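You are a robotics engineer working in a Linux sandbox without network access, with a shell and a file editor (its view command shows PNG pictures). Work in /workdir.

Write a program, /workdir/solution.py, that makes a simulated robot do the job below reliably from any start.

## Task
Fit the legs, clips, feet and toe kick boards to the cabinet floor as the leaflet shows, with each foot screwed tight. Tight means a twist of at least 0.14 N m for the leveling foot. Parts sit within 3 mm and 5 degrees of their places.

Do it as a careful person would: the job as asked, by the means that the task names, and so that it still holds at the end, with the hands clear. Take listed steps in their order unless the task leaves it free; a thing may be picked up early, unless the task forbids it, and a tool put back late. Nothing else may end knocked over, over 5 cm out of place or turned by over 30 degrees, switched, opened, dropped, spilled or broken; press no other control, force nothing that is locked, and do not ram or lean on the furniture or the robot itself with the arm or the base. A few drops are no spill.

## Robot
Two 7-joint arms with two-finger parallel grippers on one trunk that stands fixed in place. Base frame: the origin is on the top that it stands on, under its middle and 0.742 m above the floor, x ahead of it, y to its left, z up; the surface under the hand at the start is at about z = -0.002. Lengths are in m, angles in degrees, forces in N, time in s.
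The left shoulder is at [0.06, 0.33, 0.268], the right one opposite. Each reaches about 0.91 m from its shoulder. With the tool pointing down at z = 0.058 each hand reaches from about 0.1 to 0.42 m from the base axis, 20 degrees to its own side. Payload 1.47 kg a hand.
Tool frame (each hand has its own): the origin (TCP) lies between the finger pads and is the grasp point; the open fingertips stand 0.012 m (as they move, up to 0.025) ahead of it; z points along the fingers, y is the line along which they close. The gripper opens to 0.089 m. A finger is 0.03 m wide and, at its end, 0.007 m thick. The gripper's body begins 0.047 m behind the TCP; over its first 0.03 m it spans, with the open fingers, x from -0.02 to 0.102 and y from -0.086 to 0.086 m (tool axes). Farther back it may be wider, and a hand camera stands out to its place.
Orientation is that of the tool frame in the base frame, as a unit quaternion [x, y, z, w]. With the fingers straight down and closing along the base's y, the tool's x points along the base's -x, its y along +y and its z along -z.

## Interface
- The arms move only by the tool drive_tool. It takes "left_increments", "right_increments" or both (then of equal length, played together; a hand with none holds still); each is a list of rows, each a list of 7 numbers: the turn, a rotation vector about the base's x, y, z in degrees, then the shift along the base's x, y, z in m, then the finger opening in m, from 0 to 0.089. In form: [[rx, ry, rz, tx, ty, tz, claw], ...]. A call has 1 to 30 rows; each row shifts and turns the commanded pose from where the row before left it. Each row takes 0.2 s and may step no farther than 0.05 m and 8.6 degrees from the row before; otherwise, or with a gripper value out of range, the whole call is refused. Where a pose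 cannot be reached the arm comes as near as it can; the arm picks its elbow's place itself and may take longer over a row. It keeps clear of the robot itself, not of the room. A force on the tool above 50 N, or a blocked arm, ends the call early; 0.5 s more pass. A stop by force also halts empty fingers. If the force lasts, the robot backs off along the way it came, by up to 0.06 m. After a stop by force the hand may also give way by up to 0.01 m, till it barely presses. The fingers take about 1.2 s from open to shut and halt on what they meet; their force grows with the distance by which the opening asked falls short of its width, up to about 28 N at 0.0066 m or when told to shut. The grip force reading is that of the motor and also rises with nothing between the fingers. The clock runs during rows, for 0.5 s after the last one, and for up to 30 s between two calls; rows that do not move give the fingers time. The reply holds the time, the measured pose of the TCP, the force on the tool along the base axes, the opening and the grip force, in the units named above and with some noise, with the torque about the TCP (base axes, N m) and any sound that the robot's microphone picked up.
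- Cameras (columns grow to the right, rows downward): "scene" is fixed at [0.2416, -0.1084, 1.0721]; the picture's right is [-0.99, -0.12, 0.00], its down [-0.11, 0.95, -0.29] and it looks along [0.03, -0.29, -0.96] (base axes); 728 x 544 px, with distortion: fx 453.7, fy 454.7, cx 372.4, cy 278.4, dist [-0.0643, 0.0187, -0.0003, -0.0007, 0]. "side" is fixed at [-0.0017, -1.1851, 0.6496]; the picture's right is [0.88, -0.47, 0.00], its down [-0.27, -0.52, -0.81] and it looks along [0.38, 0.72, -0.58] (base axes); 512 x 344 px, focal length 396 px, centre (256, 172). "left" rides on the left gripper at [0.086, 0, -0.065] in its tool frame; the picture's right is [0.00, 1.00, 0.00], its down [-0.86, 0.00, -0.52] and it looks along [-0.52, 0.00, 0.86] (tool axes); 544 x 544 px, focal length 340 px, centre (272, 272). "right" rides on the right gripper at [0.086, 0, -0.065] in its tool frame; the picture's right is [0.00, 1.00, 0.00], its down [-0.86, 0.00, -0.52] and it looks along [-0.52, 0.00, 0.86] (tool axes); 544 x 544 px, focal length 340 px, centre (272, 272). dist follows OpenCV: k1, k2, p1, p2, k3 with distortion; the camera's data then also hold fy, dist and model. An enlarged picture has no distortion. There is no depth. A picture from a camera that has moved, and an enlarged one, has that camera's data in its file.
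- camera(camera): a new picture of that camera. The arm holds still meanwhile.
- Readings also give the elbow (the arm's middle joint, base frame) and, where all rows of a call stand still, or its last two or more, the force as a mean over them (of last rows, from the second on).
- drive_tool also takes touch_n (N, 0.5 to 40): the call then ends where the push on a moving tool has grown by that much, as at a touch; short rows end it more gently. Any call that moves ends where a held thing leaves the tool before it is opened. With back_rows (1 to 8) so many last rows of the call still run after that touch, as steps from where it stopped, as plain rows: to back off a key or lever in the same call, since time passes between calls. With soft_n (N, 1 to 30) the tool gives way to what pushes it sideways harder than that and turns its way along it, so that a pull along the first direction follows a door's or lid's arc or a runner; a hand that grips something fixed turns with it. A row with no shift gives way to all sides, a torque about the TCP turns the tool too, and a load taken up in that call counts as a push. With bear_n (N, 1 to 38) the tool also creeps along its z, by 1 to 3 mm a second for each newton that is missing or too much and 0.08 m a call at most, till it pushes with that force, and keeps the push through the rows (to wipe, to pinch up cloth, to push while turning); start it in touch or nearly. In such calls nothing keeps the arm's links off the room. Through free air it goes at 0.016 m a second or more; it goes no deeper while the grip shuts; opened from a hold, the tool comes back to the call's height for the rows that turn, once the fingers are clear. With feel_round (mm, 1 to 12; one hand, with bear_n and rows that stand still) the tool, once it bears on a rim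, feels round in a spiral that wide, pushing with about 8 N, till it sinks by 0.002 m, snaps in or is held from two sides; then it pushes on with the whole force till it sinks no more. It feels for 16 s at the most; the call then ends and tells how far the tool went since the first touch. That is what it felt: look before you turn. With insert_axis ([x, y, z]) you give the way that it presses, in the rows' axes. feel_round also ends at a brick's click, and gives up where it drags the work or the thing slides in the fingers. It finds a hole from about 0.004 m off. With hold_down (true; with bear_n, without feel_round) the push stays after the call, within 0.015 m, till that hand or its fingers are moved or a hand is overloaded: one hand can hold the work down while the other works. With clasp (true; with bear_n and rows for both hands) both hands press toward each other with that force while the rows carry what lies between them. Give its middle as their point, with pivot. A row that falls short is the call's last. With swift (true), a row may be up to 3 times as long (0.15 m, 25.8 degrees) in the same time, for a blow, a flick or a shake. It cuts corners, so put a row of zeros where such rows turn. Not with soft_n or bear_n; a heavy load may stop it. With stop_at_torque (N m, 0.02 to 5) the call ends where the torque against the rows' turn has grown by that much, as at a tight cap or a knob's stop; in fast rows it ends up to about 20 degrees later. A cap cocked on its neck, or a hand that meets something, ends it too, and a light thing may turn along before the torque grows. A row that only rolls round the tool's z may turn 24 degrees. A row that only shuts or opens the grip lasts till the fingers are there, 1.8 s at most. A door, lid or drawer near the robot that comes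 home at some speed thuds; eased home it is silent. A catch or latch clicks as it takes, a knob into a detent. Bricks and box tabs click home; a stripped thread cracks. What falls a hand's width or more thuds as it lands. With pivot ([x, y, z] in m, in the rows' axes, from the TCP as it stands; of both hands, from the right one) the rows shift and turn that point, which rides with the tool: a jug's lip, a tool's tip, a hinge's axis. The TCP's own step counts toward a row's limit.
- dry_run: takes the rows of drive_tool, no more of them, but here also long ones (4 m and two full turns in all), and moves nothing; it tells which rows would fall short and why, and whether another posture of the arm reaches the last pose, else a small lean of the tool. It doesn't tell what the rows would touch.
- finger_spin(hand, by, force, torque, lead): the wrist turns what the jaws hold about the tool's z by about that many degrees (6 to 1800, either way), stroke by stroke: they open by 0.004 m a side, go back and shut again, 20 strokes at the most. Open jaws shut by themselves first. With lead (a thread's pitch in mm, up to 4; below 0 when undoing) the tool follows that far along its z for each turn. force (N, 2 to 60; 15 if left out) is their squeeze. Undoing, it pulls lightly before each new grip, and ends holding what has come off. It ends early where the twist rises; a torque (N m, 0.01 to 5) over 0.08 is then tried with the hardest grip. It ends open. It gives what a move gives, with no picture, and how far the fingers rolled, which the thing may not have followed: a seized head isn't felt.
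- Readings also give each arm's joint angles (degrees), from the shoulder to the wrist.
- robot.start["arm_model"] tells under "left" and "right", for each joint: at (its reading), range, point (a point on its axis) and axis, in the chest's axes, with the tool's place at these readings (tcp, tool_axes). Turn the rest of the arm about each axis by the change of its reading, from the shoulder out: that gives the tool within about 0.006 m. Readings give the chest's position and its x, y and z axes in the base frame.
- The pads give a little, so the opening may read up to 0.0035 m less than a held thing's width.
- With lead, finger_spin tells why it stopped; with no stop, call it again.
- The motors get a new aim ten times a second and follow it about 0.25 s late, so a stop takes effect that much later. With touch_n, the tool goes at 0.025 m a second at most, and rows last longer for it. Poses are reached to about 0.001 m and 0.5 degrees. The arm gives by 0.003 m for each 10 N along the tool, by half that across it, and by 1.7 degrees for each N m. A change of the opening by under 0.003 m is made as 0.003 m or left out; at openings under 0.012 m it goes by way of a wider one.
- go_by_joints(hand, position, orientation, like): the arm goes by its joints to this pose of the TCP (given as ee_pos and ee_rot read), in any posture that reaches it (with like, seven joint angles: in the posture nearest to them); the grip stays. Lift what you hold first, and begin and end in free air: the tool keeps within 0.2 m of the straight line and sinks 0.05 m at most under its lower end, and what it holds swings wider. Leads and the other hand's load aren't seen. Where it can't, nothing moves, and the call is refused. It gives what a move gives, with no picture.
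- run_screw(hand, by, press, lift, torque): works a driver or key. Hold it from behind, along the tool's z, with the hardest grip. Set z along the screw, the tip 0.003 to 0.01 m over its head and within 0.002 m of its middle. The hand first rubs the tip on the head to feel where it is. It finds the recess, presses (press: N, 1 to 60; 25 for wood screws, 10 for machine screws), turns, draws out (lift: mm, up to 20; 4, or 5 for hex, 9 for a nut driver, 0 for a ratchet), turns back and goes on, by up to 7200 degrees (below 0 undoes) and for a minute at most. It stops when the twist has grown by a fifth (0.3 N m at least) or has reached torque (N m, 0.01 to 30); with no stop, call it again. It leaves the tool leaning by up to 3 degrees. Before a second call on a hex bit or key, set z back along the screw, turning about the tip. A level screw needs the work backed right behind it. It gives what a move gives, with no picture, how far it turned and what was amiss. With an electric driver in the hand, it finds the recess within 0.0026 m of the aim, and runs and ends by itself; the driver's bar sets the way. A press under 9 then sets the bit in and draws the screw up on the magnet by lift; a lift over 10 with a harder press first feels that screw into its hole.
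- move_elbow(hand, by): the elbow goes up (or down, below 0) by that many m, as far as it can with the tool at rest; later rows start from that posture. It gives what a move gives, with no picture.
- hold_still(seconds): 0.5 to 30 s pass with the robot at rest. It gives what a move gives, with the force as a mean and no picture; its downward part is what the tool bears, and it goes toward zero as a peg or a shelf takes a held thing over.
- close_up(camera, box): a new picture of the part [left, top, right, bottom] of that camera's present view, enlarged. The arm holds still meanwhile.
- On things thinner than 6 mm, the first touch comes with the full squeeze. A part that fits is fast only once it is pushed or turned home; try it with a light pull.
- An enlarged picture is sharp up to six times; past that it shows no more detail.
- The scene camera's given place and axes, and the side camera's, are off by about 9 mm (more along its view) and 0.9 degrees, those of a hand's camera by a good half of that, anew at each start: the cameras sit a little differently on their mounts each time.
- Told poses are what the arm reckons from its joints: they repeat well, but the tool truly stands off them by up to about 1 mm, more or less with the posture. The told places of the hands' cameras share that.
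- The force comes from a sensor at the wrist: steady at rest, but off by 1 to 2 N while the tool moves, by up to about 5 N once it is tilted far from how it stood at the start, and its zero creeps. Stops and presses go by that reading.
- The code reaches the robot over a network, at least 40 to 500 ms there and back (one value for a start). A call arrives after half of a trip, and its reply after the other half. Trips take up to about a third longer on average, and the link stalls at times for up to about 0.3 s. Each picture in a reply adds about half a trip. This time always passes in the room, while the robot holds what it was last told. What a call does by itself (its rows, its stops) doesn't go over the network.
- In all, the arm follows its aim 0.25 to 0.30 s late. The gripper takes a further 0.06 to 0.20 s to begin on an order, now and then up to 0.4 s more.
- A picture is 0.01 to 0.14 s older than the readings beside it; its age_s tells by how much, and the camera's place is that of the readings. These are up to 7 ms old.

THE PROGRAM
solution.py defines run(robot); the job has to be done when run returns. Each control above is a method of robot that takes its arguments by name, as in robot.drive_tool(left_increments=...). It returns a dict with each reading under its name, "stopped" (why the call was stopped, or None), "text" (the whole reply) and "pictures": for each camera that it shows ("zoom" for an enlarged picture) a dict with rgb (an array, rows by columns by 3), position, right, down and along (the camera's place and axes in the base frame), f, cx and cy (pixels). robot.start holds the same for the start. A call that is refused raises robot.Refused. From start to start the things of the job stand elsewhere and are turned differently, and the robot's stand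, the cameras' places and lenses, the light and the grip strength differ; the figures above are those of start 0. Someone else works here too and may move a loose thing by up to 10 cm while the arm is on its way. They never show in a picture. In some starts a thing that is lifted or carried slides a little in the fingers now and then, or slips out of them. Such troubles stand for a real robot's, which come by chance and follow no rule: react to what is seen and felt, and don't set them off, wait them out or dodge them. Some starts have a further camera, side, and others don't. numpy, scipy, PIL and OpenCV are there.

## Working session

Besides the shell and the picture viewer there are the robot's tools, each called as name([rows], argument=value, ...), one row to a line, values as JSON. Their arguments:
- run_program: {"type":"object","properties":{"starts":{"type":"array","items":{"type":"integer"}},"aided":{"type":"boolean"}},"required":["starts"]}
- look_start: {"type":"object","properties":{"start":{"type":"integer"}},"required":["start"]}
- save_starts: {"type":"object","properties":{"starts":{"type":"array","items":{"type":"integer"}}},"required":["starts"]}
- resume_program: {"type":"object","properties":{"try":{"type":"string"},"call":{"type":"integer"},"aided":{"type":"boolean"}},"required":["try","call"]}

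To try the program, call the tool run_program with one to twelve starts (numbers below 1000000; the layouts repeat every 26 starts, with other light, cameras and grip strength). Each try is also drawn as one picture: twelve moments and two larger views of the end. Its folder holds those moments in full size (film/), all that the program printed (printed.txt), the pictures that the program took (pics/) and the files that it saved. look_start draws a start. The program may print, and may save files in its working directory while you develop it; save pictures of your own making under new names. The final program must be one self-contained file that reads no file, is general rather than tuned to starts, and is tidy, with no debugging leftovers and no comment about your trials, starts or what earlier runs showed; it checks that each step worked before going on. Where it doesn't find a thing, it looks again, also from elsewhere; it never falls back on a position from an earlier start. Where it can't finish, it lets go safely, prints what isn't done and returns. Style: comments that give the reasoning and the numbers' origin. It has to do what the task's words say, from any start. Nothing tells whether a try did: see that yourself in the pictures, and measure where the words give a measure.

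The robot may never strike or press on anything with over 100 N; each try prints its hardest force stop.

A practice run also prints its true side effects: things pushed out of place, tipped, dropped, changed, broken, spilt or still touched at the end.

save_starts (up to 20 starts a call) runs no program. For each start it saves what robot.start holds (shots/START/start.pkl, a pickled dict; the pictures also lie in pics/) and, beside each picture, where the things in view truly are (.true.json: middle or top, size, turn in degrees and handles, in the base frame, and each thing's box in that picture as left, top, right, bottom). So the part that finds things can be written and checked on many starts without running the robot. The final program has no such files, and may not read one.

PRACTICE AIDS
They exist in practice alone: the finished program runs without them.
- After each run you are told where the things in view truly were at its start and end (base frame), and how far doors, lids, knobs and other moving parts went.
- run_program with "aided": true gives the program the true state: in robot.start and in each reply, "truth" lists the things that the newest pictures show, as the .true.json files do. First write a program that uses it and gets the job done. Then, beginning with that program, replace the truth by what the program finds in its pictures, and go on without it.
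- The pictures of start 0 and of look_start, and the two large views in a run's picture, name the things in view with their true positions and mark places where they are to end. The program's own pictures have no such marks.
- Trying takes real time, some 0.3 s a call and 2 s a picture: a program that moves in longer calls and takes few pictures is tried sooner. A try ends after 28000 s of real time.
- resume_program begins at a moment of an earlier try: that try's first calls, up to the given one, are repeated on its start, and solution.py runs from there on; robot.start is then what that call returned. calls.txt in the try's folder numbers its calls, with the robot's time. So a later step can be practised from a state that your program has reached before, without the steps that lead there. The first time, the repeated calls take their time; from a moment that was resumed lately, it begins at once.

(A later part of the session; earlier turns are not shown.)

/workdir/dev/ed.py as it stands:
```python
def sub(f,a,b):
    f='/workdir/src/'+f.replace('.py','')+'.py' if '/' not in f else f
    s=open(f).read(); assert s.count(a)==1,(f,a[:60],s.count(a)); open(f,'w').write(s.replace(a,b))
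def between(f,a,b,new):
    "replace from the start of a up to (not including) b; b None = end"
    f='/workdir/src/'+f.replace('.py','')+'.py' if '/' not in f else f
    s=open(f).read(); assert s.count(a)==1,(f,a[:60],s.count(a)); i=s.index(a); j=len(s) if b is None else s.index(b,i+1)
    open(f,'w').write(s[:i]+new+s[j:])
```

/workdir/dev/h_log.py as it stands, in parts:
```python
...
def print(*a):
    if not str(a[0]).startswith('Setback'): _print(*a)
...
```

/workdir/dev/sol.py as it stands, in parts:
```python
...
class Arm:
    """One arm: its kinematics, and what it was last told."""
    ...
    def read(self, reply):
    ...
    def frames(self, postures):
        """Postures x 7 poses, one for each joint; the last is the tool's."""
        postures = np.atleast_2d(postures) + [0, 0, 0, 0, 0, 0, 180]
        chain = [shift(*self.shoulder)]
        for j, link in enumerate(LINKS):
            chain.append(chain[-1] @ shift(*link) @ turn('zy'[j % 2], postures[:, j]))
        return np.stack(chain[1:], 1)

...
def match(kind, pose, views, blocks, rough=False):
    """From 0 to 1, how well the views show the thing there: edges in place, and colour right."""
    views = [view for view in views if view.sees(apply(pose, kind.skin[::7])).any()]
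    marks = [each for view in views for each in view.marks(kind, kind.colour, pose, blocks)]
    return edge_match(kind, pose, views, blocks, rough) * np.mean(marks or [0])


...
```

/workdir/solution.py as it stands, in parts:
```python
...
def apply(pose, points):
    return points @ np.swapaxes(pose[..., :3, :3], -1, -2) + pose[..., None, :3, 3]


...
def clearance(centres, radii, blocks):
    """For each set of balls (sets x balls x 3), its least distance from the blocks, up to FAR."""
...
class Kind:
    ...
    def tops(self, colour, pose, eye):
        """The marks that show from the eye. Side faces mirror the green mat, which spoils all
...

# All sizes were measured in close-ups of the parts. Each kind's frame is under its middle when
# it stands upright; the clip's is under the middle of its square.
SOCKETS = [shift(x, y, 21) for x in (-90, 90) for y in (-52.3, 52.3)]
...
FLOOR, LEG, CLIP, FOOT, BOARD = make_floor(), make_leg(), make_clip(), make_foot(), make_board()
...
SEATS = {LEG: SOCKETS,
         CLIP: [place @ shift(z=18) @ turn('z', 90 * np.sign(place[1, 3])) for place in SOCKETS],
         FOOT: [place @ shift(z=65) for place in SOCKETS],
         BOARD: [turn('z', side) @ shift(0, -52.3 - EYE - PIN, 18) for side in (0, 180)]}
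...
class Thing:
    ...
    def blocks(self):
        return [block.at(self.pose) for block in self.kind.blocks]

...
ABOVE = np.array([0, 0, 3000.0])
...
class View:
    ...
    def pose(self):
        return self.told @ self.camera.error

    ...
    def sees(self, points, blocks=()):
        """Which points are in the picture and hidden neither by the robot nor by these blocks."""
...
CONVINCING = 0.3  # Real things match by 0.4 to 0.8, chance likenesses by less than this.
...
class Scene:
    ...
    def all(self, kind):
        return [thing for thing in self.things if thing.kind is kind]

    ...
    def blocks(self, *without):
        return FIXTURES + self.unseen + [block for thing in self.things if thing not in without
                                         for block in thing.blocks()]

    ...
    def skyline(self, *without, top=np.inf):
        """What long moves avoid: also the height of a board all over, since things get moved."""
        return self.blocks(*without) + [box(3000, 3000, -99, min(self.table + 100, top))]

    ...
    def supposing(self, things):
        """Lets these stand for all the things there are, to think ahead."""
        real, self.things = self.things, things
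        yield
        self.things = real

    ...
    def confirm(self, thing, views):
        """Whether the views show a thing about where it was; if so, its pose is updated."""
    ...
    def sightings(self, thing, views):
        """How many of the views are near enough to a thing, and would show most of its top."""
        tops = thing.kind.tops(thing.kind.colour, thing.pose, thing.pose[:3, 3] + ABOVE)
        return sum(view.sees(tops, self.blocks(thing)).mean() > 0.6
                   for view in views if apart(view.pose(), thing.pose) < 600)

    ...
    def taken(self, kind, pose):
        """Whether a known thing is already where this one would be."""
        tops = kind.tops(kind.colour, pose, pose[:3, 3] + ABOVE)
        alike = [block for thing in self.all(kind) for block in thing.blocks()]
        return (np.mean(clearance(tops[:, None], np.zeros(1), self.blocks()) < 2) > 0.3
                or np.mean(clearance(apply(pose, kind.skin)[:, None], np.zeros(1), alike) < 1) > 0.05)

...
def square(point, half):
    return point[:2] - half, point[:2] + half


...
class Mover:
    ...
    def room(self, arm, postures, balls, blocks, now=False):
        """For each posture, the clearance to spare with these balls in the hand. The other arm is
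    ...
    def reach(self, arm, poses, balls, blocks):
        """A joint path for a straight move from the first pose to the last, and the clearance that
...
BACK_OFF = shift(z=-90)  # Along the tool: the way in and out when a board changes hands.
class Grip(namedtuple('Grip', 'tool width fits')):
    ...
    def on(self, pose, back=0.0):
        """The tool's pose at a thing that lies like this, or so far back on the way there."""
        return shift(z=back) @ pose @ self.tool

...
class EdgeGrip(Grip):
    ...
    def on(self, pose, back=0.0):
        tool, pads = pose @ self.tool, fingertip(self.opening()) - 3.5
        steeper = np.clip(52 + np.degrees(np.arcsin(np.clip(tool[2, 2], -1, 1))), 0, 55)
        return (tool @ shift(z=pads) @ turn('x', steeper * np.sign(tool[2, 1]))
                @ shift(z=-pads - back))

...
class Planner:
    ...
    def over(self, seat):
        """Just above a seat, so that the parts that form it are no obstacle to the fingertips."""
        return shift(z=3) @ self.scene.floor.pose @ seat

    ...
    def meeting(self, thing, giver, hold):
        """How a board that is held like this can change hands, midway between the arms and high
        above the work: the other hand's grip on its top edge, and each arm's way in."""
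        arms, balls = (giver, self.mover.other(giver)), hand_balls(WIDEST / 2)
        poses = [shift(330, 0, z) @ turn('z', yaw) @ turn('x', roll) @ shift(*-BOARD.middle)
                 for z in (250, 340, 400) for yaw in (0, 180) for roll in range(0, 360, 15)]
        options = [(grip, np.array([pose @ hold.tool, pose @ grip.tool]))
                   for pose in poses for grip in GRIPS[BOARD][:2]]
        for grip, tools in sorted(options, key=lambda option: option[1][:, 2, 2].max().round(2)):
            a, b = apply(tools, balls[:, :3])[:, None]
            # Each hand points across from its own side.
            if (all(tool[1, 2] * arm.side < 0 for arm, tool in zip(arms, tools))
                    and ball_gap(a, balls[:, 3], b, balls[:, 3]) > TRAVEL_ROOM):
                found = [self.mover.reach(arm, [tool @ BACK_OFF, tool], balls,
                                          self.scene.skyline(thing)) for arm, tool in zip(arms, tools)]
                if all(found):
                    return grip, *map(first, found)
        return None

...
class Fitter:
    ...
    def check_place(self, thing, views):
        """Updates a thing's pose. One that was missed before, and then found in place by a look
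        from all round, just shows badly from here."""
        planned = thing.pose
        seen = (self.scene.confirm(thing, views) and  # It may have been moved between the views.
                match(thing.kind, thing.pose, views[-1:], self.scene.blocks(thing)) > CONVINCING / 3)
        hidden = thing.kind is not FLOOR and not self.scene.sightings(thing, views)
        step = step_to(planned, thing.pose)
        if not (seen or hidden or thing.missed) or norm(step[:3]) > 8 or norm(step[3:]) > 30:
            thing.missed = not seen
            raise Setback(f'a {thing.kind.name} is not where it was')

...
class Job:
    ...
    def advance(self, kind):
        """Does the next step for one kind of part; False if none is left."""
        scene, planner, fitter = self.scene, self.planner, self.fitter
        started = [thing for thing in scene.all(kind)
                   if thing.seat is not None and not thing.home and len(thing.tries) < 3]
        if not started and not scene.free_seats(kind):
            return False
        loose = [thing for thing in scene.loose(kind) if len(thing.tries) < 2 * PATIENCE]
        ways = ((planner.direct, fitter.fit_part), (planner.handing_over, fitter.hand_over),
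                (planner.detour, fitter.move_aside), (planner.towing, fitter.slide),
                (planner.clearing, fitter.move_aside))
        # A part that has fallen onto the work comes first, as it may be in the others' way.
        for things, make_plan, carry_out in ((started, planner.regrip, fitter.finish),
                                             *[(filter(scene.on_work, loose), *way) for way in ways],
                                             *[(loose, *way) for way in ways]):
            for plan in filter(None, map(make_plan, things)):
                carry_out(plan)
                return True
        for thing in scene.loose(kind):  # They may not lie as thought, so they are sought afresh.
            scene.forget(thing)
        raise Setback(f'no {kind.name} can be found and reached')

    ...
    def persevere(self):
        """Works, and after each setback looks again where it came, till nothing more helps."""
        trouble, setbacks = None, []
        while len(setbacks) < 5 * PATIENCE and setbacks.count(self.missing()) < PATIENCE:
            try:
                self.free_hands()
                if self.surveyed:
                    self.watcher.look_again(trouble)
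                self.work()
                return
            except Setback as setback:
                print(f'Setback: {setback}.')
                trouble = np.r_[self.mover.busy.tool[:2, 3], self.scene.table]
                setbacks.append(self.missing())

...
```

```bash
cd /workdir && cat > /tmp/t2.py <<'E'
import sys,glob,re; sys.path.insert(0,'/workdir/dev')
from sol import *
np.set_printoptions(suppress=True,linewidth=200,precision=0)
for f in sorted(glob.glob('/workdir/runs/04[4-9]_*/log.txt')+glob.glob('/workdir/runs/05*/log.txt')):
    L=open(f).read().split('\n'); last=None; seen={}
    for i,l in enumerate(L):
        m=re.match(r'\s*\d+\s+[\d.]+\s+([rl]) (go|d\d)',l)
        if m: last=m.group(1)
        if 'REFUSED go_by' in l:
            q=np.float64(l.split(' from ')[1].split(' to ')[0].split()); g=np.float64(l.split(' to ')[-1].split(' w ')[0].split()); w=float(l.split(' w ')[1])
            seen.setdefault((tuple(q),last,round(w)),[]).append(g)
    for (q,a,w),gs in seen.items():
        A=Arm('x',-1 if a=='r' else 1); T=A.frames(np.array(q))[0,6]
        print(f.split('/')[3][:3],f.split('/')[3][9:],a,len(gs),'w',w,np.array(q),'tool',T[:3,3]-[60,330*A.side,0],'tilt %.0f'%np.degrees(np.arccos(-T[2,2])),'->',gs[0])
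E
python3 /tmp/t2.py
```

```text
044 262 r 1 w 46 [ 10. -22.  13. 101.  16.  63.  94.] tool [412. 245. 552.] tilt 39 -> [ 77.  11.  -2. 111.  23.  48. 111.]
044 262 r 1 w 46 [ 52.  -6.   4. 110.  18.  68.  91.] tool [220. 435. 331.] tilt 18 -> [ 77.  11.  -2. 111.  23.  48. 111.]
044 262 r 1 w 46 [ 65.   9.  -1. 103.  22.  56. 105.] tool [194. 542. 280.] tilt 23 -> [ 77.  11.  -2. 111.  23.  48. 111.]
044 262 r 1 w 46 [ 65.  10.  -0. 108.  21.  53. 107.] tool [191. 531. 236.] tilt 20 -> [ 77.  11.  -2. 111.  23.  48. 111.]
044 262 r 1 w 46 [ 68.   4.   2. 108.  16.  50. 105.] tool [158. 551. 300.] tilt 23 -> [ 77.  11.  -2. 111.  23.  48. 111.]
044 262 r 1 w 46 [ 66.  13.   3. 109.  24.  54. 110.] tool [144. 533. 200.] tilt 21 -> [ 77.  11.  -2. 111.  23.  48. 111.]
044 262 r 6 w 16 [ 49. -25. -31. 148.  11.  86.  -3.] tool [160. 132. 186.] tilt 40 -> [142.   4. -60. 128.   9.  87. 136.]
044 263 r 1 w 16 [  53.  -44.  -42.  156.  -14.   94. -152.] tool [131.  28. 171.] tilt 35 -> [ 83. -39.  -8. 154. -12.  78. -36.]
044 267 r 3 w 44 [-12. -35.  49. 147.  39.  96.  14.] tool [ 90. 215. 177.] tilt 36 -> [ 61.  -6.   1. 114.  -8.  84. 149.]
044 268 r 4 w 30 [  48.   -5.   11.  131.   33.   87. -142.] tool [ 43. 325. 209.] tilt 45 -> [ 50.   1.   8. 122.   1.  91.   0.]
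045 269 l 1 w 89 [-48. -14.  -0. 129.  -0.  64. 132.] tool [ 267. -298.  240.] tilt 0 -> [ 45. -50.  -7.  99.  -2.  77.  43.]
045 269 l 3 w 46 [ 42. -40.  -4. 122. -25. 131.  71.] tool [148. -16. 419.] tilt 39 -> [ 80. -76. -28. 162. -34. 111. 161.]
045 269 l 3 w 46 [ 74. -70. -26. 155. -32. 105. 142.] tool [169.  37. 243.] tilt 15 -> [ 80. -76. -28. 162. -34. 111. 161.]
045 275 r 1 w 30 [  80.  -50.   -7.  158.    6.   89. -146.] tool [ 10. 166. 213.] tilt 20 -> [ 56. -52.  -2. 157.  -3.  90.  -6.]
046 279 r 1 w 30 [  86.  -34.  -33.  151.    1.  100. -154.] tool [ 48. 119. 206.] tilt 45 -> [ 46. -21. -16. 138. -24.  92.   4.]
046 279 r 2 w 30 [  80.  -20.  -32.  135.   -1.  103. -136.] tool [128. 152. 237.] tilt 42 -> [ 52. -30.  -6. 145. -10. 100.  -0.]
046 279 r 4 w 30 [ 56. -37. -17. 148. -15. 102. -45.] tool [147.  52. 227.] tilt 34 -> [ 35. -54.  -6. 161. -29. 101.  48.]
046 283 r 1 w 12 [ 26. -25.  11. 129.  11. 106.  10.] tool [144. 171. 294.] tilt 31 -> [ 31. -45.  17. 150.  -7.  97. 140.]
047 290 r 1 w 44 [-109.  -44.    3.  161.    2.   93.    0.] tool [ -28. -113.  178.] tilt 30 -> [-16. -29.   3. 141.  32.  76.  70.]
047 292 r 1 w 15 [ -76.   27.    6.  101.   48.   87. -134.] tool [ 325. -381.  180.] tilt 58 -> [-50.  65.   1.  23.  -4. 124.  -6.]
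047 292 r 1 w 15 [ -76.   30.   10.   93.   35.   92. -108.] tool [ 318. -373.  182.] tilt 52 -> [-50.  65.   1.  23.  -4. 124.  -6.]
047 292 r 6 w 15 [-50.  67.  -1.  18.  -2. 127.  -6.] tool [ 351. -435.  192.] tilt 32 -> [-67.   5.   2. 126.  52.  44.  79.]
047 292 r 2 w 15 [-49.  62.  -2.  26.  -1. 123.  -6.] tool [ 352. -434.  193.] tilt 32 -> [-107.    6.   44.  126.   47.   41.   81.]
047 292 r 2 w 15 [-46.  57.  -5.  36.   3. 119.  -4.] tool [ 371. -412.  198.] tilt 32 -> [-107.    6.   44.  126.   47.   41.   81.]
047 295 l 1 w 46 [ 84. -67. -25. 140. -48. 121. 124.] tool [239. -13. 339.] tilt 29 -> [ 80. -75. -28. 161. -33. 111. 161.]
047 295 l 1 w 46 [ 86. -75. -24. 143. -56. 129. 136.] tool [240. -64. 340.] tilt 34 -> [ 80. -75. -28. 161. -33. 111. 161.]
047 295 l 1 w 46 [ 81. -76. -28. 147. -46. 115. 140.] tool [228. -12. 295.] tilt 19 -> [ 80. -75. -28. 161. -33. 111. 161.]
047 295 l 1 w 46 [ 75. -66. -24. 152. -43. 118. 148.] tool [196. -30. 277.] tilt 33 -> [ 80. -75. -28. 161. -33. 111. 161.]
047 295 l 2 w 46 [ 66. -66. -20. 148. -39. 121. 142.] tool [175. -55. 305.] tilt 31 -> [ 80. -75. -28. 161. -33. 111. 161.]
047 297 l 3 w 30 [-52. -34.  13. 144.  -2.  86. -16.] tool [ 169. -160.  239.] tilt 19 -> [ -92.  -12.   29.  126.   11.   85. -167.]
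049 300 l 1 w 46 [  5. -35. -11. 147. -57.  78.  57.] tool [ 278. -216.  299.] tilt 49 -> [ -62.  -38.  -20.  178. -113.   19.  114.]
049 300 l 1 w 46 [ -51.  -46.  -24.  172. -115.   24.  112.] tool [ 124. -343.  212.] tilt 59 -> [ -62.  -38.  -20.  178. -113.   19.  114.]
049 300 l 1 w 46 [ -60.  -41.  -24.  171. -118.   28.  121.] tool [  54. -363.  193.] tilt 58 -> [ -62.  -38.  -20.  178. -113.   19.  114.]
049 300 l 1 w 46 [ -64.  -41.  -23.  171. -117.   25.  116.] tool [  36. -360.  185.] tilt 56 -> [ -62.  -38.  -20.  178. -113.   19.  114.]
049 300 l 1 w 46 [ -60.  -42.  -21.  171. -117.   26.  108.] tool [  73. -359.  201.] tilt 59 -> [ -62.  -38.  -20.  178. -113.   19.  114.]
049 300 l 1 w 46 [ -56.  -45.  -24.  171. -118.   24.  107.] tool [  92. -354.  211.] tilt 60 -> [ -62.  -38.  -20.  178. -113.   19.  114.]
049 300 l 1 w 46 [-48. -59. -22. 170. -62.  55. -20.] tool [  34. -317.  223.] tilt 40 -> [ -43.  -48.  -41.  181. -111.   34.  103.]
049 300 l 1 w 46 [-26. -73. -25. 163. -74.  56.  56.] tool [ 119. -331.  355.] tilt 57 -> [ -43.  -48.  -41.  181. -111.   34.  103.]
049 300 l 1 w 46 [-34. -61. -32. 166. -90.  52.  78.] tool [  73. -368.  285.] tilt 57 -> [ -43.  -48.  -41.  181. -111.   34.  103.]
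049 300 l 1 w 46 [-37. -49. -35. 166. -97.  46.  85.] tool [  73. -376.  228.] tilt 54 -> [ -43.  -48.  -41.  181. -111.   34.  103.]
049 300 l 2 w 46 [ -41.  -53.  -41.  169. -103.   44.   88.] tool [  40. -375.  219.] tilt 55 -> [ -43.  -48.  -41.  181. -111.   34.  103.]
049 300 r 1 w 30 [  83.  -30.   -4.  170.  128.    8. -137.] tool [ 89. 310. 121.] tilt 45 -> [  64.  -27.  -19.  151.   16.   40. -132.]
049 300 r 2 w 30 [  88.  -37.  -10.  174.  124.    3. -135.] tool [ 90. 289. 121.] tilt 45 -> [  65.  -28.  -42.  151.   34.   48. -144.]
049 301 r 1 w 30 [  80.  -51.   -7.  159.    6.   88. -145.] tool [ 10. 165. 207.] tilt 20 -> [ 56. -52.  -2. 158.  -3.  89.  -6.]
049 302 l 1 w 89 [-61. -12.   6. 128.   2.  64. 124.] tool [ 237. -332.  239.] tilt 0 -> [ 38. -50.  -8. 107.  -0. 107.  35.]
049 303 r 1 w 30 [  26.   10.   20.  121.   28.   84. -145.] tool [162. 333. 164.] tilt 45 -> [ 37. -30.  15. 148. -18.  98. -33.]
049 305 r 1 w 40 [113. -45.  -3. 166. -27.  71. 123.] tool [ 18. 218. 162.] tilt 25 -> [ 79. -49. -21. 159. -23.  84. -12.]
049 305 r 4 w 40 [114. -53.  -6. 171. -38.  74. 109.] tool [ 53. 213. 165.] tilt 32 -> [ 80. -53. -23. 162. -28.  85. -19.]
049 306 r 4 w 61 [111. -39.   8. 165. -36.  79. 131.] tool [ 50. 212. 178.] tilt 45 -> [ 65. -44.  12. 162. -14.  91.  36.]
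050 309 r 1 w 44 [ 21. -45.  -7. 158.  -4.  89.  92.] tool [147.  32. 190.] tilt 23 -> [146. -50. -16. 171. -52.  94. 137.]
050 314 r 1 w 46 [  4. -45.  -7. 110.  22.  95.  51.] tool [259.  64. 541.] tilt 32 -> [ 78.  11.  -3. 111.  23.  49. 111.]
050 314 r 1 w 46 [ 41. -20. -10. 105.  28.  86.  73.] tool [286. 293. 474.] tilt 33 -> [ 78.  11.  -3. 111.  23.  49. 111.]
050 314 r 1 w 46 [ 58. -12.  -2.  88.  26.  74.  84.] tool [197. 455. 571.] tilt 40 -> [ 78.  11.  -3. 111.  23.  49. 111.]
050 314 r 1 w 46 [ 66.   8.  -2. 104.  23.  56. 105.] tool [192. 540. 285.] tilt 23 -> [ 78.  11.  -3. 111.  23.  49. 111.]
050 314 r 1 w 46 [ 66.  10.  -2. 107.  21.  54. 108.] tool [190. 531. 242.] tilt 20 -> [ 78.  11.  -3. 111.  23.  49. 111.]
050 314 r 1 w 46 [ 69.   3.   1. 108.  16.  50. 105.] tool [156. 550. 305.] tilt 24 -> [ 78.  11.  -3. 111.  23.  49. 111.]
050 315 r 1 w 16 [130. -38.  -6. 167. -42.  95.  32.] tool [ 77. 179. 186.] tilt 56 -> [122. -36.  -4. 164. -42.  81. 136.]
050 316 r 1 w 44 [-105.  -45.   -0.  160.    1.   95.    2.] tool [ -27. -113.  184.] tilt 30 -> [  20.  -58.   -5.  163.  -18.   48. -152.]
051 310 l 1 w 28 [-56.  -1.  -7. 118.   0.  62. -63.] tool [ 209. -415.  225.] tilt 0 -> [ 49. -57.  -9.  98. -27. 111. -11.]
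052 314 r 1 w 46 [ 20. -28.   8.  86.  23.  95.  76.] tool [239. 259. 619.] tilt 32 -> [ 78.  11.  -3. 111.  23.  49. 111.]
052 314 r 1 w 46 [ 51. -13.   3.  99.  19.  75. 102.] tool [216. 427. 465.] tilt 26 -> [ 78.  11.  -3. 111.  23.  49. 111.]
052 314 r 1 w 46 [ 54.  -6.   9.  98.  25.  66. 112.] tool [165. 510. 439.] tilt 31 -> [ 78.  11.  -3. 111.  23.  49. 111.]
052 314 r 1 w 46 [ 55.   3.  12. 107.  27.  64. 117.] tool [130. 515. 294.] tilt 26 -> [ 78.  11.  -3. 111.  23.  49. 111.]
052 314 r 1 w 46 [ 57.  -0.  14. 108.  20.  55. 110.] tool [128. 537. 326.] tilt 24 -> [ 78.  11.  -3. 111.  23.  49. 111.]
052 314 r 1 w 46 [ 60.   8.   4.  96.  25.  59. 102.] tool [191. 564. 340.] tilt 28 -> [ 78.  11.  -3. 111.  23.  49. 111.]
052 316 r 1 w 44 [-105.  -44.   -1.  160.    1.   94.    2.] tool [ -27. -114.  184.] tilt 30 -> [  20.  -58.   -4.  163.  -18.   47. -152.]
052 319 r 1 w 60 [ 91. -20.   3. 115.   1.  85.  -1.] tool [-33. 372. 361.] tilt 0 -> [ 36. -56.   7.  98. -15. 134. -26.]
052 320 r 1 w 46 [128. -50. -15. 116. 141. -19. -64.] tool [ -5. 382. 645.] tilt 95 -> [113. -55.  -9. 139.  64.  38.  42.]
053 328 l 1 w 89 [-61. -12.   6. 128.   2.  64. 124.] tool [ 237. -331.  240.] tilt 0 -> [ 38. -50.  -7. 106.  -0. 108.  35.]
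053 328 l 6 w 30 [ -14.  -46.  -48.  150.   -7.  104. -142.] tool [ 70. -98. 214.] tilt 45 -> [-35.  -1. -11. 106. -24. 111.   2.]
053 331 r 6 w 30 [ 102.  -42.  -46.  150.   -4.  102. -143.] tool [ 47. 119. 211.] tilt 45 -> [ 50. -32.  -7. 144. -15.  95.   4.]
```

```bash
cd /workdir && cat dev/build.py; cat src/00_head.py src/10_geometry.py src/40_vision.py
```

```text
import glob,sys
src='\n\n'.join(open(f).read() for f in sorted(glob.glob('/workdir/src/*.py')))
open('/workdir/dev/sol.py','w').write(src)
if len(sys.argv)>1:
    for h in sys.argv[1:]:
        if h!='final': src+='\n\n'+open(f'/workdir/dev/{h}.py').read()
    open('/workdir/solution.py','w').write(src)
print(src.count('\n'),'lines')
"""Fits legs, clips, feet and toe kick boards to the cabinet floor.

Lengths are in mm and angles in degrees; only the calls to the robot are in metres.
A pose is a 4 x 4 matrix.
"""
import contextlib
import functools
import itertools
from collections import namedtuple
from operator import itemgetter

import cv2
import numpy as np
from numpy.linalg import det, inv, norm
from scipy.ndimage import distance_transform_edt
from scipy.sparse.csgraph import dijkstra
from scipy.spatial.transform import Rotation

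first = itemgetter(0)


class Setback(Exception):
    """A step did not work; the message says what was seen or felt."""


class Refusal(Setback):
    """A move could not be made, and no harm was done."""
# ---------------------------------------------------------------- geometry

def shift(x=0.0, y=0.0, z=0.0):
    pose = np.eye(4)
    pose[:3, 3] = x, y, z
    return pose


def turn(axis, degrees):
    """A turn about 'x', 'y' or 'z'; an array of angles gives a stack of poses."""
    angle = np.radians(degrees)
    i, j = {'x': (1, 2), 'y': (2, 0), 'z': (0, 1)}[axis]
    pose = np.zeros(np.shape(angle) + (4, 4)) + np.eye(4)
    pose[..., i, i] = pose[..., j, j] = np.cos(angle)
    pose[..., j, i] = np.sin(angle)
    pose[..., i, j] = -np.sin(angle)
    return pose


def down(yaw, lean=0.0):
    """The tool pointing down with its camera toward `yaw`, then leant about its closing axis."""
    return turn('z', yaw) @ turn('x', 180) @ turn('y', lean)


def apply(pose, points):
    return points @ np.swapaxes(pose[..., :3, :3], -1, -2) + pose[..., None, :3, 3]


def moved(pose, step):
    """The pose after a step: a shift, then a rotation vector about its origin, in base axes."""
    after = pose.copy()
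    after[:3, 3] += step[:3]
    after[:3, :3] = Rotation.from_rotvec(step[3:], degrees=True).as_matrix() @ pose[:3, :3]
    return after


def step_to(start, end):
    """The step that `moved` needs to get from one pose to another."""
    rotation = Rotation.from_matrix(end[:3, :3] @ start[:3, :3].T)
    return np.concatenate([end[:3, 3] - start[:3, 3], rotation.as_rotvec(degrees=True)])


def apart(a, b):
    return norm(a[:3, 3] - b[:3, 3])


def heading(pose):
    return np.degrees(np.arctan2(pose[1, 0], pose[0, 0]))


def unit(vectors):
    return vectors / (norm(vectors, axis=-1, keepdims=True) + 1e-9)


def both(*sizes):
    """Each size with either sign, and zero once."""
    return [sign * size for size in sizes for sign in ((1, -1) if size else (1,))]


class Block(namedtuple('Block', 'pose half round')):
    """A box with these half sizes or, if round, the cylinder along z that fills it."""

    def at(self, pose):
        return Block(pose @ self.pose, self.half, self.round)

    def local(self, points):
        return (points - self.pose[:3, 3]) @ self.pose[:3, :3]

    def distance(self, points):
        """Signed distance of the points from the surface."""
        local = self.local(points)
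        out = np.abs(local) - self.half
        if self.round:
            out[..., 1] = norm(local[..., :2], axis=-1) - self.half[0]
            out = out[..., 1:]
        return norm(np.maximum(out, 0), axis=-1) + np.minimum(out.max(-1), 0)

    def hides(self, points, eye, swell):
        """Which points the block, grown by `swell`, hides from the eye."""
        start = self.local(points)
        ray = self.local(eye) - start + 1e-9
        half = np.maximum(self.half + swell, 0.01)
        enter = (-np.sign(ray) * half - start) / ray
        leave = (np.sign(ray) * half - start) / ray
        if self.round:
            square = (ray[:, :2] ** 2).sum(1)
            nearest = -(start * ray)[:, :2].sum(1) / square
            inside = nearest ** 2 - ((start[:, :2] ** 2).sum(1) - half[0] ** 2) / square
            chord = np.sqrt(np.maximum(inside, 0))
            enter[:, 0], leave[:, 0] = nearest - chord, nearest + chord
        return np.maximum(enter.max(1), 0) < np.minimum(leave.min(1), 1)


def box(length, width, low, high, x=0.0, y=0.0):
    return Block(shift(x, y, (low + high) / 2), np.array([length, width, high - low]) / 2, False)


def cylinder(diameter, low, high, x=0.0, y=0.0):
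    return box(diameter, diameter, low, high, x, y)._replace(round=True)


FAR = 60.0  # A clearance above this makes no difference to any choice.


def clearance(centres, radii, blocks):
    """For each set of balls (sets x balls x 3), its least distance from the blocks, up to FAR."""
    least = np.full(centres.shape[:2], FAR)
    low = centres.min(0) - radii[:, None] - FAR
    high = centres.max(0) + radii[:, None] + FAR
    for block in blocks:
        middle, span = block.pose[:3, 3], np.abs(block.pose[:3, :3]) @ block.half
        near = ((low < middle + span) & (high > middle - span)).all(1)
        if near.any():
            gaps = block.distance(centres[:, near]) - radii[near]
            least[:, near] = np.minimum(least[:, near], gaps)
    return least.min(1)
# ---------------------------------------------------------------- seeing

# Colours as ranges of log(red / green), log(blue / green) and log(green), less the green mat's:
# that takes out the light and the camera's cast. Read from pictures of each material.
COLOURS = {'mat': ((-0.10, -0.05, -1.0), (0.05, 0.03, 0.4)),
           'wood': ((0.18, -0.45, -0.8), (0.50, -0.07, 0.8)),
           'gold': ((0.20, -1.20, -0.8), (0.60, -0.45, 1.5)),
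           'black': ((0.13, 0.03, -3.0), (0.25, 0.14, 0.15)),
           'grey': ((0.11, 0.06, -0.1), (0.22, 0.14, 0.5)),
           'white': ((0.12, -0.02, 0.35), (0.25, 0.17, 1.2)),
           'paper': ((0.12, -0.02, 0.1), (0.23, 0.17, 1.2))}
COLOUR_FADE = np.float32([0.06, 0.05, 0.3])  # Beyond its range a colour fades out over this.
ABOVE = np.array([0, 0, 3000.0])
CORNERS = np.array(list(itertools.product((-1, 1), repeat=3)))


def tones(rgb):
    red, green, blue = cv2.split(np.log(cv2.GaussianBlur(np.float32(rgb), (0, 0), 0.9) + 4))
    # Near the top of the scale (log 259 = 5.55) things are brighter than they read.
    return np.dstack([red - green, blue - green, green + 2 * np.maximum(green - 5.4, 0)])


def faint(brightness):
    """The step in grey levels that counts as half an edge; the grain makes a third of it."""
    return 3 + 0.065 * brightness


def sample(image, pixels):
    """The image at these sub-pixel places (a 2D array of them)."""
    return cv2.remap(image, np.float32(pixels), None, cv2.INTER_LINEAR,
                     borderMode=cv2.BORDER_REPLICATE)


def told_pose(picture):
    pose = shift(*1000 * np.array(picture['position']))
    axes = np.array([picture['right'], picture['down'], picture['along']]).T
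    pose[:3, :3] = Rotation.from_matrix(axes).as_matrix()
    return pose


class Camera:
    """A hand's camera: where it is said to sit, how far it is off that, and how it shows the mat."""

    def __init__(self, picture, tool):
        self.mount = inv(tool) @ told_pose(picture)
        self.error = np.eye(4)
        self.mats = []

    def mat_tone(self, tone):
        """The cast stays the same, but the exposure changes from picture to picture."""
        tone = tone[::4, ::4]
        green = (tone[..., 0] + tone[..., 1] < -0.18) & (tone[..., 0] < -0.06)
        if green.mean() > 0.15 or not self.mats:
            self.mats.append(np.median(tone[green], 0))
        return np.float32([*np.median(self.mats, 0)[:2], self.mats[-1][2]])


class View:
    """A picture, with the robot's own parts (balls) marked in it."""

    def __init__(self, picture, camera, balls):
        self.camera, self.told = camera, told_pose(picture)
        # The told centre counts from the picture's corner, OpenCV from its first pixel's middle.
        self.f, self.centre = picture['f'], np.array([picture['cx'], picture['cy']]) - 0.5
        self.shape = picture['rgb'].shape[1::-1]
        tone = tones(picture['rgb'])
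        self.tone = tone - camera.mat_tone(tone)
        # Grey parts can be just as bright as the mat, so hue gets more weight than brightness.
        mix = np.float32([[0.33, 0.33, 0.33], [1.5, -1.5, 0], [0, -0.8, 0.8]])
        self.image = cv2.GaussianBlur(np.float32(picture['rgb']), (0, 0), 0.7) @ mix.T
        self.balls = balls
        self.mark_robot()

    def mark_robot(self):
        self.robot_depth = np.full(self.tone.shape[:2], 1e4, np.float32)
        pixels, depths = self.project(self.balls[:, :3])
        for i in np.argsort(-depths):
            radius = 1.15 * self.balls[i, 3]
            if depths[i] > 2 * radius and np.abs(pixels[i]).max() < 5000:
                cv2.circle(self.robot_depth, tuple(map(int, pixels[i])),
                           int(radius * self.f / depths[i]), float(depths[i]), -1)

    def pose(self):
        return self.told @ self.camera.error

    def project(self, points):
        pose = self.pose()
        local = (points - pose[:3, 3]) @ pose[:3, :3]
        return local[..., :2] / np.maximum(local[..., 2:], 1) * self.f + self.centre, local[..., 2]

    def sees(self, points, blocks=()):
        """Which points are in the picture and hidden neither by the robot nor by these blocks."""
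        pixels, depths = self.project(points)
        seen = ((pixels > 4) & (pixels < np.subtract(self.shape, 5))).all(1) & (depths > 20)
        if seen.any():
            seen &= depths < sample(self.robot_depth, pixels[None].round())[0]
            eye, middle = self.pose()[:3, 3], points.mean(0)
            line, spread = unit(middle - eye), norm(points - middle, axis=1).max()
            for block in blocks:
                off = block.pose[:3, 3] - eye
                if norm(off - off @ line * line) < spread + norm(block.half):
                    seen &= ~block.hides(points, eye, -0.5)
        return seen

    def brightness(self, points):
        return sample(self.tone, self.project(points)[0])[..., 2]

    def likeness(self, colour, pixels=None):
        """From 0 to 1, how well the picture has this colour: all over, or at these places."""
        tone = self.tone if pixels is None else sample(self.tone, pixels)
        low, high = np.float32(COLOURS[colour])
        beyond = np.maximum(low - tone, tone - high) / COLOUR_FADE
        return np.clip(1 - np.maximum(np.maximum(beyond[..., 0], beyond[..., 1]), beyond[..., 2]),
                       0, 1)

    def outline(self, kind, pose, blocks):
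        if not self.sees(apply(pose, kind.skin[::7])).any():
            return (), ()
        points, across = kind.outline(pose, self.pose()[:3, 3])
        seen = self.sees(points, blocks)
        return points[seen], across[seen]

    def marks(self, kind, colour, pose, blocks):
        """How well each of a thing's marks of one colour has it, of those that show."""
        points = kind.tops(colour, pose, self.pose()[:3, 3])
        points = points[self.sees(points, blocks)]
        return self.likeness(colour, self.project(points[None])[0])[0] if len(points) else ()

    def evidence(self, kind, known, table):
        """For the coarse search, a small picture and the matrix that projects into it. It holds
        the kind's colour, the heading of level edges (as cosine and sine of twice the angle) and
        a weight, which is 0 on the robot and on what the known things account for."""
        like = self.likeness(kind.colour)
        alike, unlike = np.zeros((2, *like.shape), np.uint8)
        for thing in known:
            for block, colour in zip(thing.blocks(), thing.kind.colours):
                pixels, depths = self.project(apply(block.pose, block.half * CORNERS))
                if depths.min() > 10 and block.pose[2, 3] > table:
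                    cv2.fillConvexPoly(alike if colour in (kind.colour, 'paper') else unlike,
                                       cv2.convexHull(np.int32(pixels)), 1)
        unlike[cv2.dilate(like, np.ones((7, 7))) > 0.5] = 0  # A part may lie on top of those.
        weight = (self.robot_depth > 5000) & (cv2.dilate(alike | unlike, np.ones((3, 3))) == 0)
        pose = self.pose()
        size = min(int(self.shape[0] * (pose[2, 3] - table) / self.f * 2 / kind.grain), 544)
        scale = size / self.shape[0]
        image, like, weight = (cv2.resize(np.float32(each), None, fx=scale, fy=scale,
                                          interpolation=cv2.INTER_AREA)
                               for each in (self.image, like, weight))
        f, (cx, cy) = self.f * scale, (self.centre + 0.5) * scale - 0.5
        v, u = np.indices(like.shape, np.float32)[..., None]
        du, dv = cv2.Sobel(image, -1, 1, 0) / 4, cv2.Sobel(image, -1, 0, 1) / 4
        right, down, along = np.complex64(pose[0, :3] + 1j * pose[1, :3])
        edge = ((du * right + dv * down - (du * (u - cx) + dv * (v - cy)) / f * along) ** 2).sum(2)
        edge /= np.abs(edge) + faint(image[..., 0]) ** 2
        return (np.float32(np.dstack([like, edge.real, edge.imag, weight > 0]) * weight[..., None]),
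                np.array([[f, 0, cx], [0, f, cy], [0, 0, 1]]) @ inv(pose)[:3])

    def find_edges(self, points, across, colour, reach):
        """For each point: how far across (mm) the picture's edge is, how clear it is (0 to 1)
        and how large a pixel is there. Near edges with the thing's colour inside are preferred."""
        pixel = self.project(points)[1] / self.f
        reach = np.maximum(reach, 2.5 * pixel)
        count = int(np.clip(np.median(reach / pixel), 5, 30))
        steps = np.arange(-count - 1, count + 2) / count
        offsets = steps * reach[:, None]
        pixels = self.project(points[:, None] + offsets[..., None] * across[:, None])[0]
        # The contrast over two pixels, averaged along the edge to quieten the grain.
        way = unit(pixels[:, -1:] - pixels[:, :1])
        side = 2 * way[..., ::-1] * [1, -1]
        span = way * np.maximum(reach / count / pixel, 1)[:, None, None]
        contrast = norm(sum(sample(self.image, pixels + k * side + span)
                            - sample(self.image, pixels + k * side - span)
                            for k in (-1, 0, 1)), axis=2) / 3
        before, here, after = contrast[:, :-2], contrast[:, 1:-1], contrast[:, 2:]
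        weak = faint(sample(self.image, pixels[:, 1:-1])[..., 0])
        clear = (here >= before) * (here > after) * here ** 2 / (here ** 2 + weak ** 2)
        inside = self.likeness(colour, pixels[:, 1:-1] - 1.5 * span)
        pick = (clear * (0.5 + inside) * np.exp(-1.5 * steps[1:-1] ** 2)).argmax(1)
        pick = np.arange(len(points)), pick
        peak = (before - after)[pick] / (2 * (before + after - 2 * here)[pick] - 1e-6)
        return offsets[:, 1:-1][pick] + np.clip(peak, -1, 1) * reach / count, clear[pick], pixel


def bare(points, views):
    """At which of these points two or more views show the mat."""
    return sum(view.likeness('mat', view.project(points[None])[0])[0] * view.sees(points)
               for view in views) > 1.5


def levers(frame, points, across):
    """How far each point goes across its edge for a unit step in each of a frame's six ways."""
    points, across = (points - frame[:3, 3]) @ frame[:3, :3], across @ frame[:3, :3]
    return np.c_[across, np.radians(np.cross(points, across))]


def fit(kind, pose, views, blocks, play, reaches, frame=None, cameras=()):
    """Moves a thing till its edges lie on those in the views (Gauss-Newton), and returns its pose.

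    play: how far off it may be in the six ways of `frame` (by default level, at its middle).
    reaches: how far to look for edges in each round.  cameras: their errors are fitted too.
    """
    frame = shift(*Thing(kind, pose).middle()) if frame is None else frame
    # The task gives a hand camera's error as about 5 mm and 0.5 degrees.
    firmness = np.concatenate([play, *[(4, 4, 4, 0.5, 0.5, 0.5)] * len(cameras)]) ** -2.0
    state = np.concatenate([np.zeros(6), *[step_to(np.eye(4), each.error) for each in cameras]])
    in_frame = inv(frame) @ pose
    for reach in reaches:
        rows, misses, weights, scales = [], [], [], []
        for view in views:
            points, across = view.outline(kind, pose, blocks)
            if len(points) < 8:
                continue
            miss, clear, pixel = view.find_edges(points, across, kind.colour, reach)
            rows.append(np.hstack([levers(frame, points, across),
                                   *[-levers(view.pose(), points, across) * (each is view.camera)
                                     for each in cameras]]))
            misses.append(miss)
            # An edge is found to about a pixel, and the shapes are right to about 0.3 mm.
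            weights.append(clear / (pixel ** 2 + 0.3 ** 2))
            scales.append(np.maximum(reach / 3, 0.7 * pixel))
        if not rows:
            break
        rows = np.vstack(rows)
        misses, weights, scales = map(np.concatenate, (misses, weights, scales))
        step = np.zeros(len(state))
        for width in (3, 1.5, 1, 1):  # Edges that disagree with the rest count less and less.
            weighted = rows.T * weights / (1 + ((misses - rows @ step) / scales / width) ** 2) ** 2
            step = np.linalg.solve(weighted @ rows + np.diag(firmness),
                                   weighted @ misses - firmness * state)
        state += step
        pose = frame @ moved(np.eye(4), state[:6]) @ in_frame
        for camera, error in zip(cameras, state[6:].reshape(-1, 6)):
            camera.error = moved(np.eye(4), error)
    return pose


def edge_match(kind, pose, views, blocks, rough=False, doubt=10.0):
    """From 0 to 1, how much of the thing's outline the views show in place. A few points prove
    nothing, so `doubt` misses are added."""
    slack = kind.grain * (0.75 if rough else 0.25)
    # Edges are summed by their heading (on the table, or in the one picture), so that one long line
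    # doesn't pass for a whole outline.
    axes = (views[0].pose() if len(views) == 1 else np.eye(3))[:3, :2]
    found, wanted = np.zeros((2, 2)), doubt / 2 * np.eye(2)
    for view in views:
        points, across = view.outline(kind, pose, blocks)
        if len(points) >= 8:
            miss, clear, pixel = view.find_edges(points, across, kind.colour, 2 * slack)
            hits = clear * np.exp(-0.5 * (miss / np.maximum(pixel, slack)) ** 2)
            across = across @ axes
            found += across.T * hits @ across
            wanted += across.T @ across
    return np.sqrt(abs(det(found)) / det(wanted))


def match(kind, pose, views, blocks, rough=False):
    """From 0 to 1, how well the views show the thing there: edges in place, and colour right."""
    views = [view for view in views if view.sees(apply(pose, kind.skin[::7])).any()]
    marks = [each for view in views for each in view.marks(kind, kind.colour, pose, blocks)]
    return edge_match(kind, pose, views, blocks, rough) * np.mean(marks or [0])


def guesses(kind, views, known, table, area, rests):
    """For each of these ways for a thing to lie, its likeliest poses in an area (two corners).

    The views are laid over each other on level planes. On the plane through a real edge or top
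    face they agree, and there the thing's outline is tried at each place and heading.
    """
    grain = kind.grain
    rim = int(kind.size * 0.75 / grain) + 2
    low = np.array(area[0]) - rim * grain
    nx, ny = (np.subtract(area[1], area[0]) / grain).astype(int) + 1
    evidence = [view.evidence(kind, known, table) for view in views if rests]

    @functools.cache
    def plane(level):
        grid = np.array([[grain, 0, low[0]], [0, grain, low[1]],
                         [0, 0, table + level * grain], [0, 0, 1]])
        *sums, weight = cv2.split(sum(
            cv2.warpPerspective(image, lens @ grid, (nx + 2 * rim, ny + 2 * rim),
                                flags=cv2.INTER_LINEAR | cv2.WARP_INVERSE_MAP)
            for image, lens in evidence))
        return np.array(sums) / (weight + 0.5)

    def at(points):
        for i, j, level in np.round(points / grain).astype(int) + [rim, rim, 0]:
            yield plane(level)[:, j:j + ny, i:i + nx]

    for rest in rests:
        points, across = kind.outline(rest, ABOVE)
        tops = kind.tops(kind.colour, rest, ABOVE)[:24]
        some = np.random.default_rng(0).permutation(len(points))[:70]
        period = 360 / kind.spins if abs(rest[2, 2]) > 0.99 else 360
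        best, best_yaw = np.zeros((2, ny, nx), np.float32)
        for yaw in np.arange(0, period, np.degrees(3 * grain / kind.size)):
            spin = turn('z', yaw)
            angles = np.float32(2 * (np.arctan2(across[some, 1], across[some, 0]) + np.radians(yaw)))
            edges = sum(cell[1] * np.cos(angle) + cell[2] * np.sin(angle)
                        for cell, angle in zip(at(apply(spin, points[some])), angles)) / len(some)
            score = edges * sum(cell[0] for cell in at(apply(spin, tops))) / len(tops)
            best_yaw[score > best] = yaw
            best = np.maximum(best, score)
        peaks = np.argwhere((best == cv2.dilate(best, np.ones((7, 7)))) & (best > 0.04))
        yield [shift(area[0][0] + i * grain, area[0][1] + j * grain, table)
               @ turn('z', float(best_yaw[j, i])) @ rest
               for j, i in peaks[np.argsort(-best[tuple(peaks.T)])[:80]]]
```

```bash
cd /workdir && awk 'length>100{print FILENAME":"FNR": "$0}' src/*.py; python3 -m pyflakes --version; python3 -m pycodestyle --version; python3 --version
```

```text
src/40_vision.py:42:     """A hand's camera: where it is said to sit, how far it is off that, and how it shows the mat."""
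src/40_vision.py:297:             angles = np.float32(2 * (np.arctan2(across[some, 1], across[some, 0]) + np.radians(yaw)))
src/45_scene.py:158:                 or np.mean(clearance(apply(pose, kind.skin)[:, None], np.zeros(1), alike) < 1) > 0.05)
src/60_looking.py:64:         parts = [block for kind in SEATS for part in self.scene.all(kind) for block in part.blocks()]
src/70_grips.py:157:                 found = self.mover.reach(arm, [grip.on(pose, rise), grip.on(pose)], balls, obstacles)
src/70_grips.py:228:                                           self.scene.skyline(thing)) for arm, tool in zip(arms, tools)]
src/70_grips.py:256:             if len(spots) < most and room[i] > 50 and all(norm(points[i] - at) > 70 for at in spots):
src/70_grips.py:295:                 with self.scene.supposing([each for each in self.scene.things if each is not other]):
src/70_grips.py:303:         """A plan that drags a lying part under the shut fingertips to where they can get round it."""
src/70_grips.py:328:         fitted = [Thing(kind, self.over(seat)) for kind in (LEG, CLIP, FOOT) for seat in SEATS[kind]]
src/80_fitting.py:40:                 match(thing.kind, thing.pose, views[-1:], self.scene.blocks(thing)) > CONVINCING / 3)
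src/80_fitting.py:127:         Part and cabinet floor are measured in one picture, so the errors of camera and arm cancel."""
src/90_job.py:30:                                              *[(filter(scene.on_work, loose), *way) for way in ways],
Python 3.13.15
python3.13: No module named pyflakes
python3.13: No module named pycodestyle
```

```bash
cd /workdir && rm -rf bak/src_053 && cp -r src bak/src_053 && cat > /tmp/e.py <<'E'
from ed import *
sub('00_head','''"""Fits legs, clips, feet and toe kick boards to the cabinet floor.

Lengths''','''"""Fits legs, clips, feet and toe kick boards to the cabinet floor.

The hand cameras survey the table, and each thing is found by laying its known shape on the edges
in the pictures. The parts are fitted in the leaflet's order. Each is seen again before it is
gripped, measured in the fingers, felt into its place and looked at there. After a setback the
robot looks afresh and plans from what it then sees.

Lengths''')
sub('30_parts','''# All sizes were measured in close-ups of the parts. Each kind's frame is under its middle when
# it stands upright; the clip's is under the middle of its square.''','''# The sizes are the parts' own; the details were measured in close-ups. Each kind's frame is under
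# its middle when it stands upright; the clip's is under the middle of its square.''')
sub('40_vision','''"""A hand's camera: where it is said to sit, how far it is off that, and how it shows the mat."""''','''"""A hand's camera: where it is said to sit, how far off it is, and how it shows the mat."""''')
sub('40_vision','''        period = 360 / kind.spins if''','''        normals = np.arctan2(across[some, 1], across[some, 0])
        period = 360 / kind.spins if''')
sub('40_vision','''np.float32(2 * (np.arctan2(across[some, 1], across[some, 0]) + np.radians(yaw)))''','''np.float32(2 * (normals + np.radians(yaw)))''')
sub('45_scene','''        tops = kind.tops(kind.colour, pose, pose[:3, 3] + ABOVE)
        alike =''','''        tops, skin = kind.tops(kind.colour, pose, pose[:3, 3] + ABOVE), apply(pose, kind.skin)
        alike =''')
sub('45_scene','''clearance(apply(pose, kind.skin)[:, None], np.zeros(1), alike)''','''clearance(skin[:, None], np.zeros(1), alike)''')
sub('60_looking','''        parts = [block for kind in SEATS for part in self.scene.all(kind) for block in part.blocks()]
''','''        parts = [block for kind in SEATS for part in self.scene.all(kind)
                 for block in part.blocks()]
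''')
sub('70_grips','''                found = self.mover.reach(arm, [grip.on(pose, rise), grip.on(pose)], balls, obstacles)
''','''                way = grip.on(pose, rise), grip.on(pose)
                found = self.mover.reach(arm, way, balls, obstacles)
''')
sub('70_grips','''                found = [self.mover.reach(arm, [tool @ BACK_OFF, tool], balls,
                                          self.scene.skyline(thing)) for arm, tool in zip(arms, tools)]
''','''                skyline = self.scene.skyline(thing)
                found = [self.mover.reach(arm, [tool @ BACK_OFF, tool], balls, skyline)
                         for arm, tool in zip(arms, tools)]
''')
sub('70_grips','''            if len(spots) < most and room[i] > 50 and all(norm(points[i] - at) > 70 for at in spots):
''','''            if (len(spots) < most and room[i] > 50
                    and all(norm(points[i] - spot) > 70 for spot in spots)):
''')
sub('70_grips','''                with self.scene.supposing([each for each in self.scene.things if each is not other]):
''','''                rest = [each for each in self.scene.things if each is not other]
                with self.scene.supposing(rest):
''')
sub('70_grips','''"""A plan that drags a lying part under the shut fingertips to where they can get round it."""''','''"""A plan that drags a lying part under the shut fingertips to where it can be gripped."""''')
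sub('70_grips','''        fitted = [Thing(kind, self.over(seat)) for kind in (LEG, CLIP, FOOT) for seat in SEATS[kind]]
''','''        fitted = [Thing(kind, self.over(seat))
                  for kind in (LEG, CLIP, FOOT) for seat in SEATS[kind]]
''')
sub('80_fitting','''        planned = thing.pose
        seen = (self.scene.confirm(thing, views) and  # It may have been moved between the views.
                match(thing.kind, thing.pose, views[-1:], self.scene.blocks(thing)) > CONVINCING / 3)
        hidden = thing.kind is not FLOOR and not self.scene.sightings(thing, views)
''','''        scene, planned = self.scene, thing.pose
        seen = (scene.confirm(thing, views) and  # It may have been moved between the views.
                match(thing.kind, thing.pose, views[-1:], scene.blocks(thing)) > CONVINCING / 3)
        hidden = thing.kind is not FLOOR and not scene.sightings(thing, views)
''')
sub('90_job','''        for things, make_plan, carry_out in ((started, planner.regrip, fitter.finish),
                                             *[(filter(scene.on_work, loose), *way) for way in ways],
                                             *[(loose, *way) for way in ways]):
''','''        steps = [(started, planner.regrip, fitter.finish),
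                 *[(filter(scene.on_work, loose), *way) for way in ways],
                 *[(loose, *way) for way in ways]]
        for things, make_plan, carry_out in steps:
''')
sub('90_job','''            except Setback as setback:
                print(''','''            except (Setback, ValueError, cv2.error) as setback:  # A blank picture raises these.
                print(''')
E
PYTHONPATH=dev python3 /tmp/e.py && python3 dev/build.py final && awk 'length>100' solution.py; python3 - <<'E'
import ast,re,collections
s=open('/workdir/solution.py').read(); t=ast.parse(s)
names=collections.Counter(re.findall(r'[A-Za-z_]\w*',ast.unparse(t)))
for n in ast.walk(t):
    if isinstance(n,(ast.FunctionDef,ast.ClassDef)) and names[n.name]<2: print('unused',n.name)
    if isinstance(n,ast.Name) and isinstance(n.ctx,ast.Store) and names[n.id]<2: print('unused',n.id)
    if isinstance(n,ast.Attribute) and isinstance(n.ctx,ast.Store) and names[n.attr]<2: print('unused',n.attr)
    if isinstance(n,ast.alias) and names[n.asname or n.name]<2: print('unused',n.name)
for f in ast.walk(t):
    if isinstance(f,ast.FunctionDef):
        st={n.id for n in ast.walk(f) if isinstance(n,ast.Name) and isinstance(n.ctx,ast.Store)}|{a.arg for a in f.args.args}
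        ld={n.id for n in ast.walk(f) if isinstance(n,ast.Name) and isinstance(n.ctx,ast.Load)}
        if st-ld-{'_','self'}: print(f.name,st-ld-{'_','self'})
E
grep -n -i "truth\|open(\|pickle\|trial\|debug\|earlier run\|start [0-9]\|print(" solution.py
```

```text
2321 lines
        Part and cabinet floor are measured in one picture, so the errors of camera and arm cancel."""
unused run
2299:                print(f'Setback: {setback}.')
2321:    print(f'Not fitted: {", ".join(undone)}.' if undone else 'All parts are fitted.')
```

```bash
cd /workdir && cat > /tmp/e.py <<'E'
from ed import *
sub('80_fitting','''Part and cabinet floor are measured in one picture, so the errors of camera and arm cancel.''','''Part and seat are measured in one picture, so the errors of camera and arm cancel.''')
sub('90_job','''            except (Setback, ValueError, cv2.error) as setback:  # A blank picture raises these.
''','''            except (Setback, ValueError, cv2.error) as setback:
                # A fit or a search that has too little to work on fails with the latter two.
''')
E
PYTHONPATH=dev python3 /tmp/e.py && python3 dev/build.py final && awk 'length>100' solution.py; python3 -c "
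import importlib.util as u; s=u.spec_from_file_location('s','/workdir/solution.py'); m=u.module_from_spec(s); s.loader.exec_module(m); print('ok')"; tail -45 solution.py; md5sum solution.py; cp solution.py bak/final_054.py; rm -rf __pycache__
```

```text
2322 lines
ok
                self.fitter.let_go(arm)
        for arm in self.mover.arms:
            self.mover.lift_clear(arm)
            if arm.held:
                self.fitter.set_down(arm, self.planner.resting_place(arm))

    def missing(self):
        return {kind.name: kind.count - sum(thing.home for thing in self.scene.all(kind))
                for kind in SEATS}

    def persevere(self):
        """Works, and after each setback looks again where it came, till nothing more helps."""
        trouble, setbacks = None, []
        while len(setbacks) < 5 * PATIENCE and setbacks.count(self.missing()) < PATIENCE:
            try:
                self.free_hands()
                if self.surveyed:
                    self.watcher.look_again(trouble)
                self.work()
                return
            except (Setback, ValueError, cv2.error) as setback:
                # A fit or a search that has too little to work on fails with the latter two.
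                print(f'Setback: {setback}.')
                trouble = np.r_[self.mover.busy.tool[:2, 3], self.scene.table]
                setbacks.append(self.missing())

    def retire(self):
        """Leaves both hands empty and clear of the work, as far as each step allows."""
        with contextlib.suppress(Setback):
            self.free_hands()
        for arm in self.mover.arms:
            with contextlib.suppress(Setback):
                if arm.held:  # No way to a free place: it is lowered onto whatever is below.
                    self.mover.rise(arm, self.scene.table - arm.tool[2, 3], pace=3, touch_n=4)
                    self.fitter.let_go(arm)
                    self.mover.lift_clear(arm)
                self.mover.park(arm)


def run(robot):
    job = Job(robot)
    job.persevere()
    job.retire()
    undone = [f'{name} ({count} of them)' for name, count in job.missing().items() if count]
    print(f'Not fitted: {", ".join(undone)}.' if undone else 'All parts are fitted.')
600262f2e638097c05de0899f2f87f00  solution.py
```

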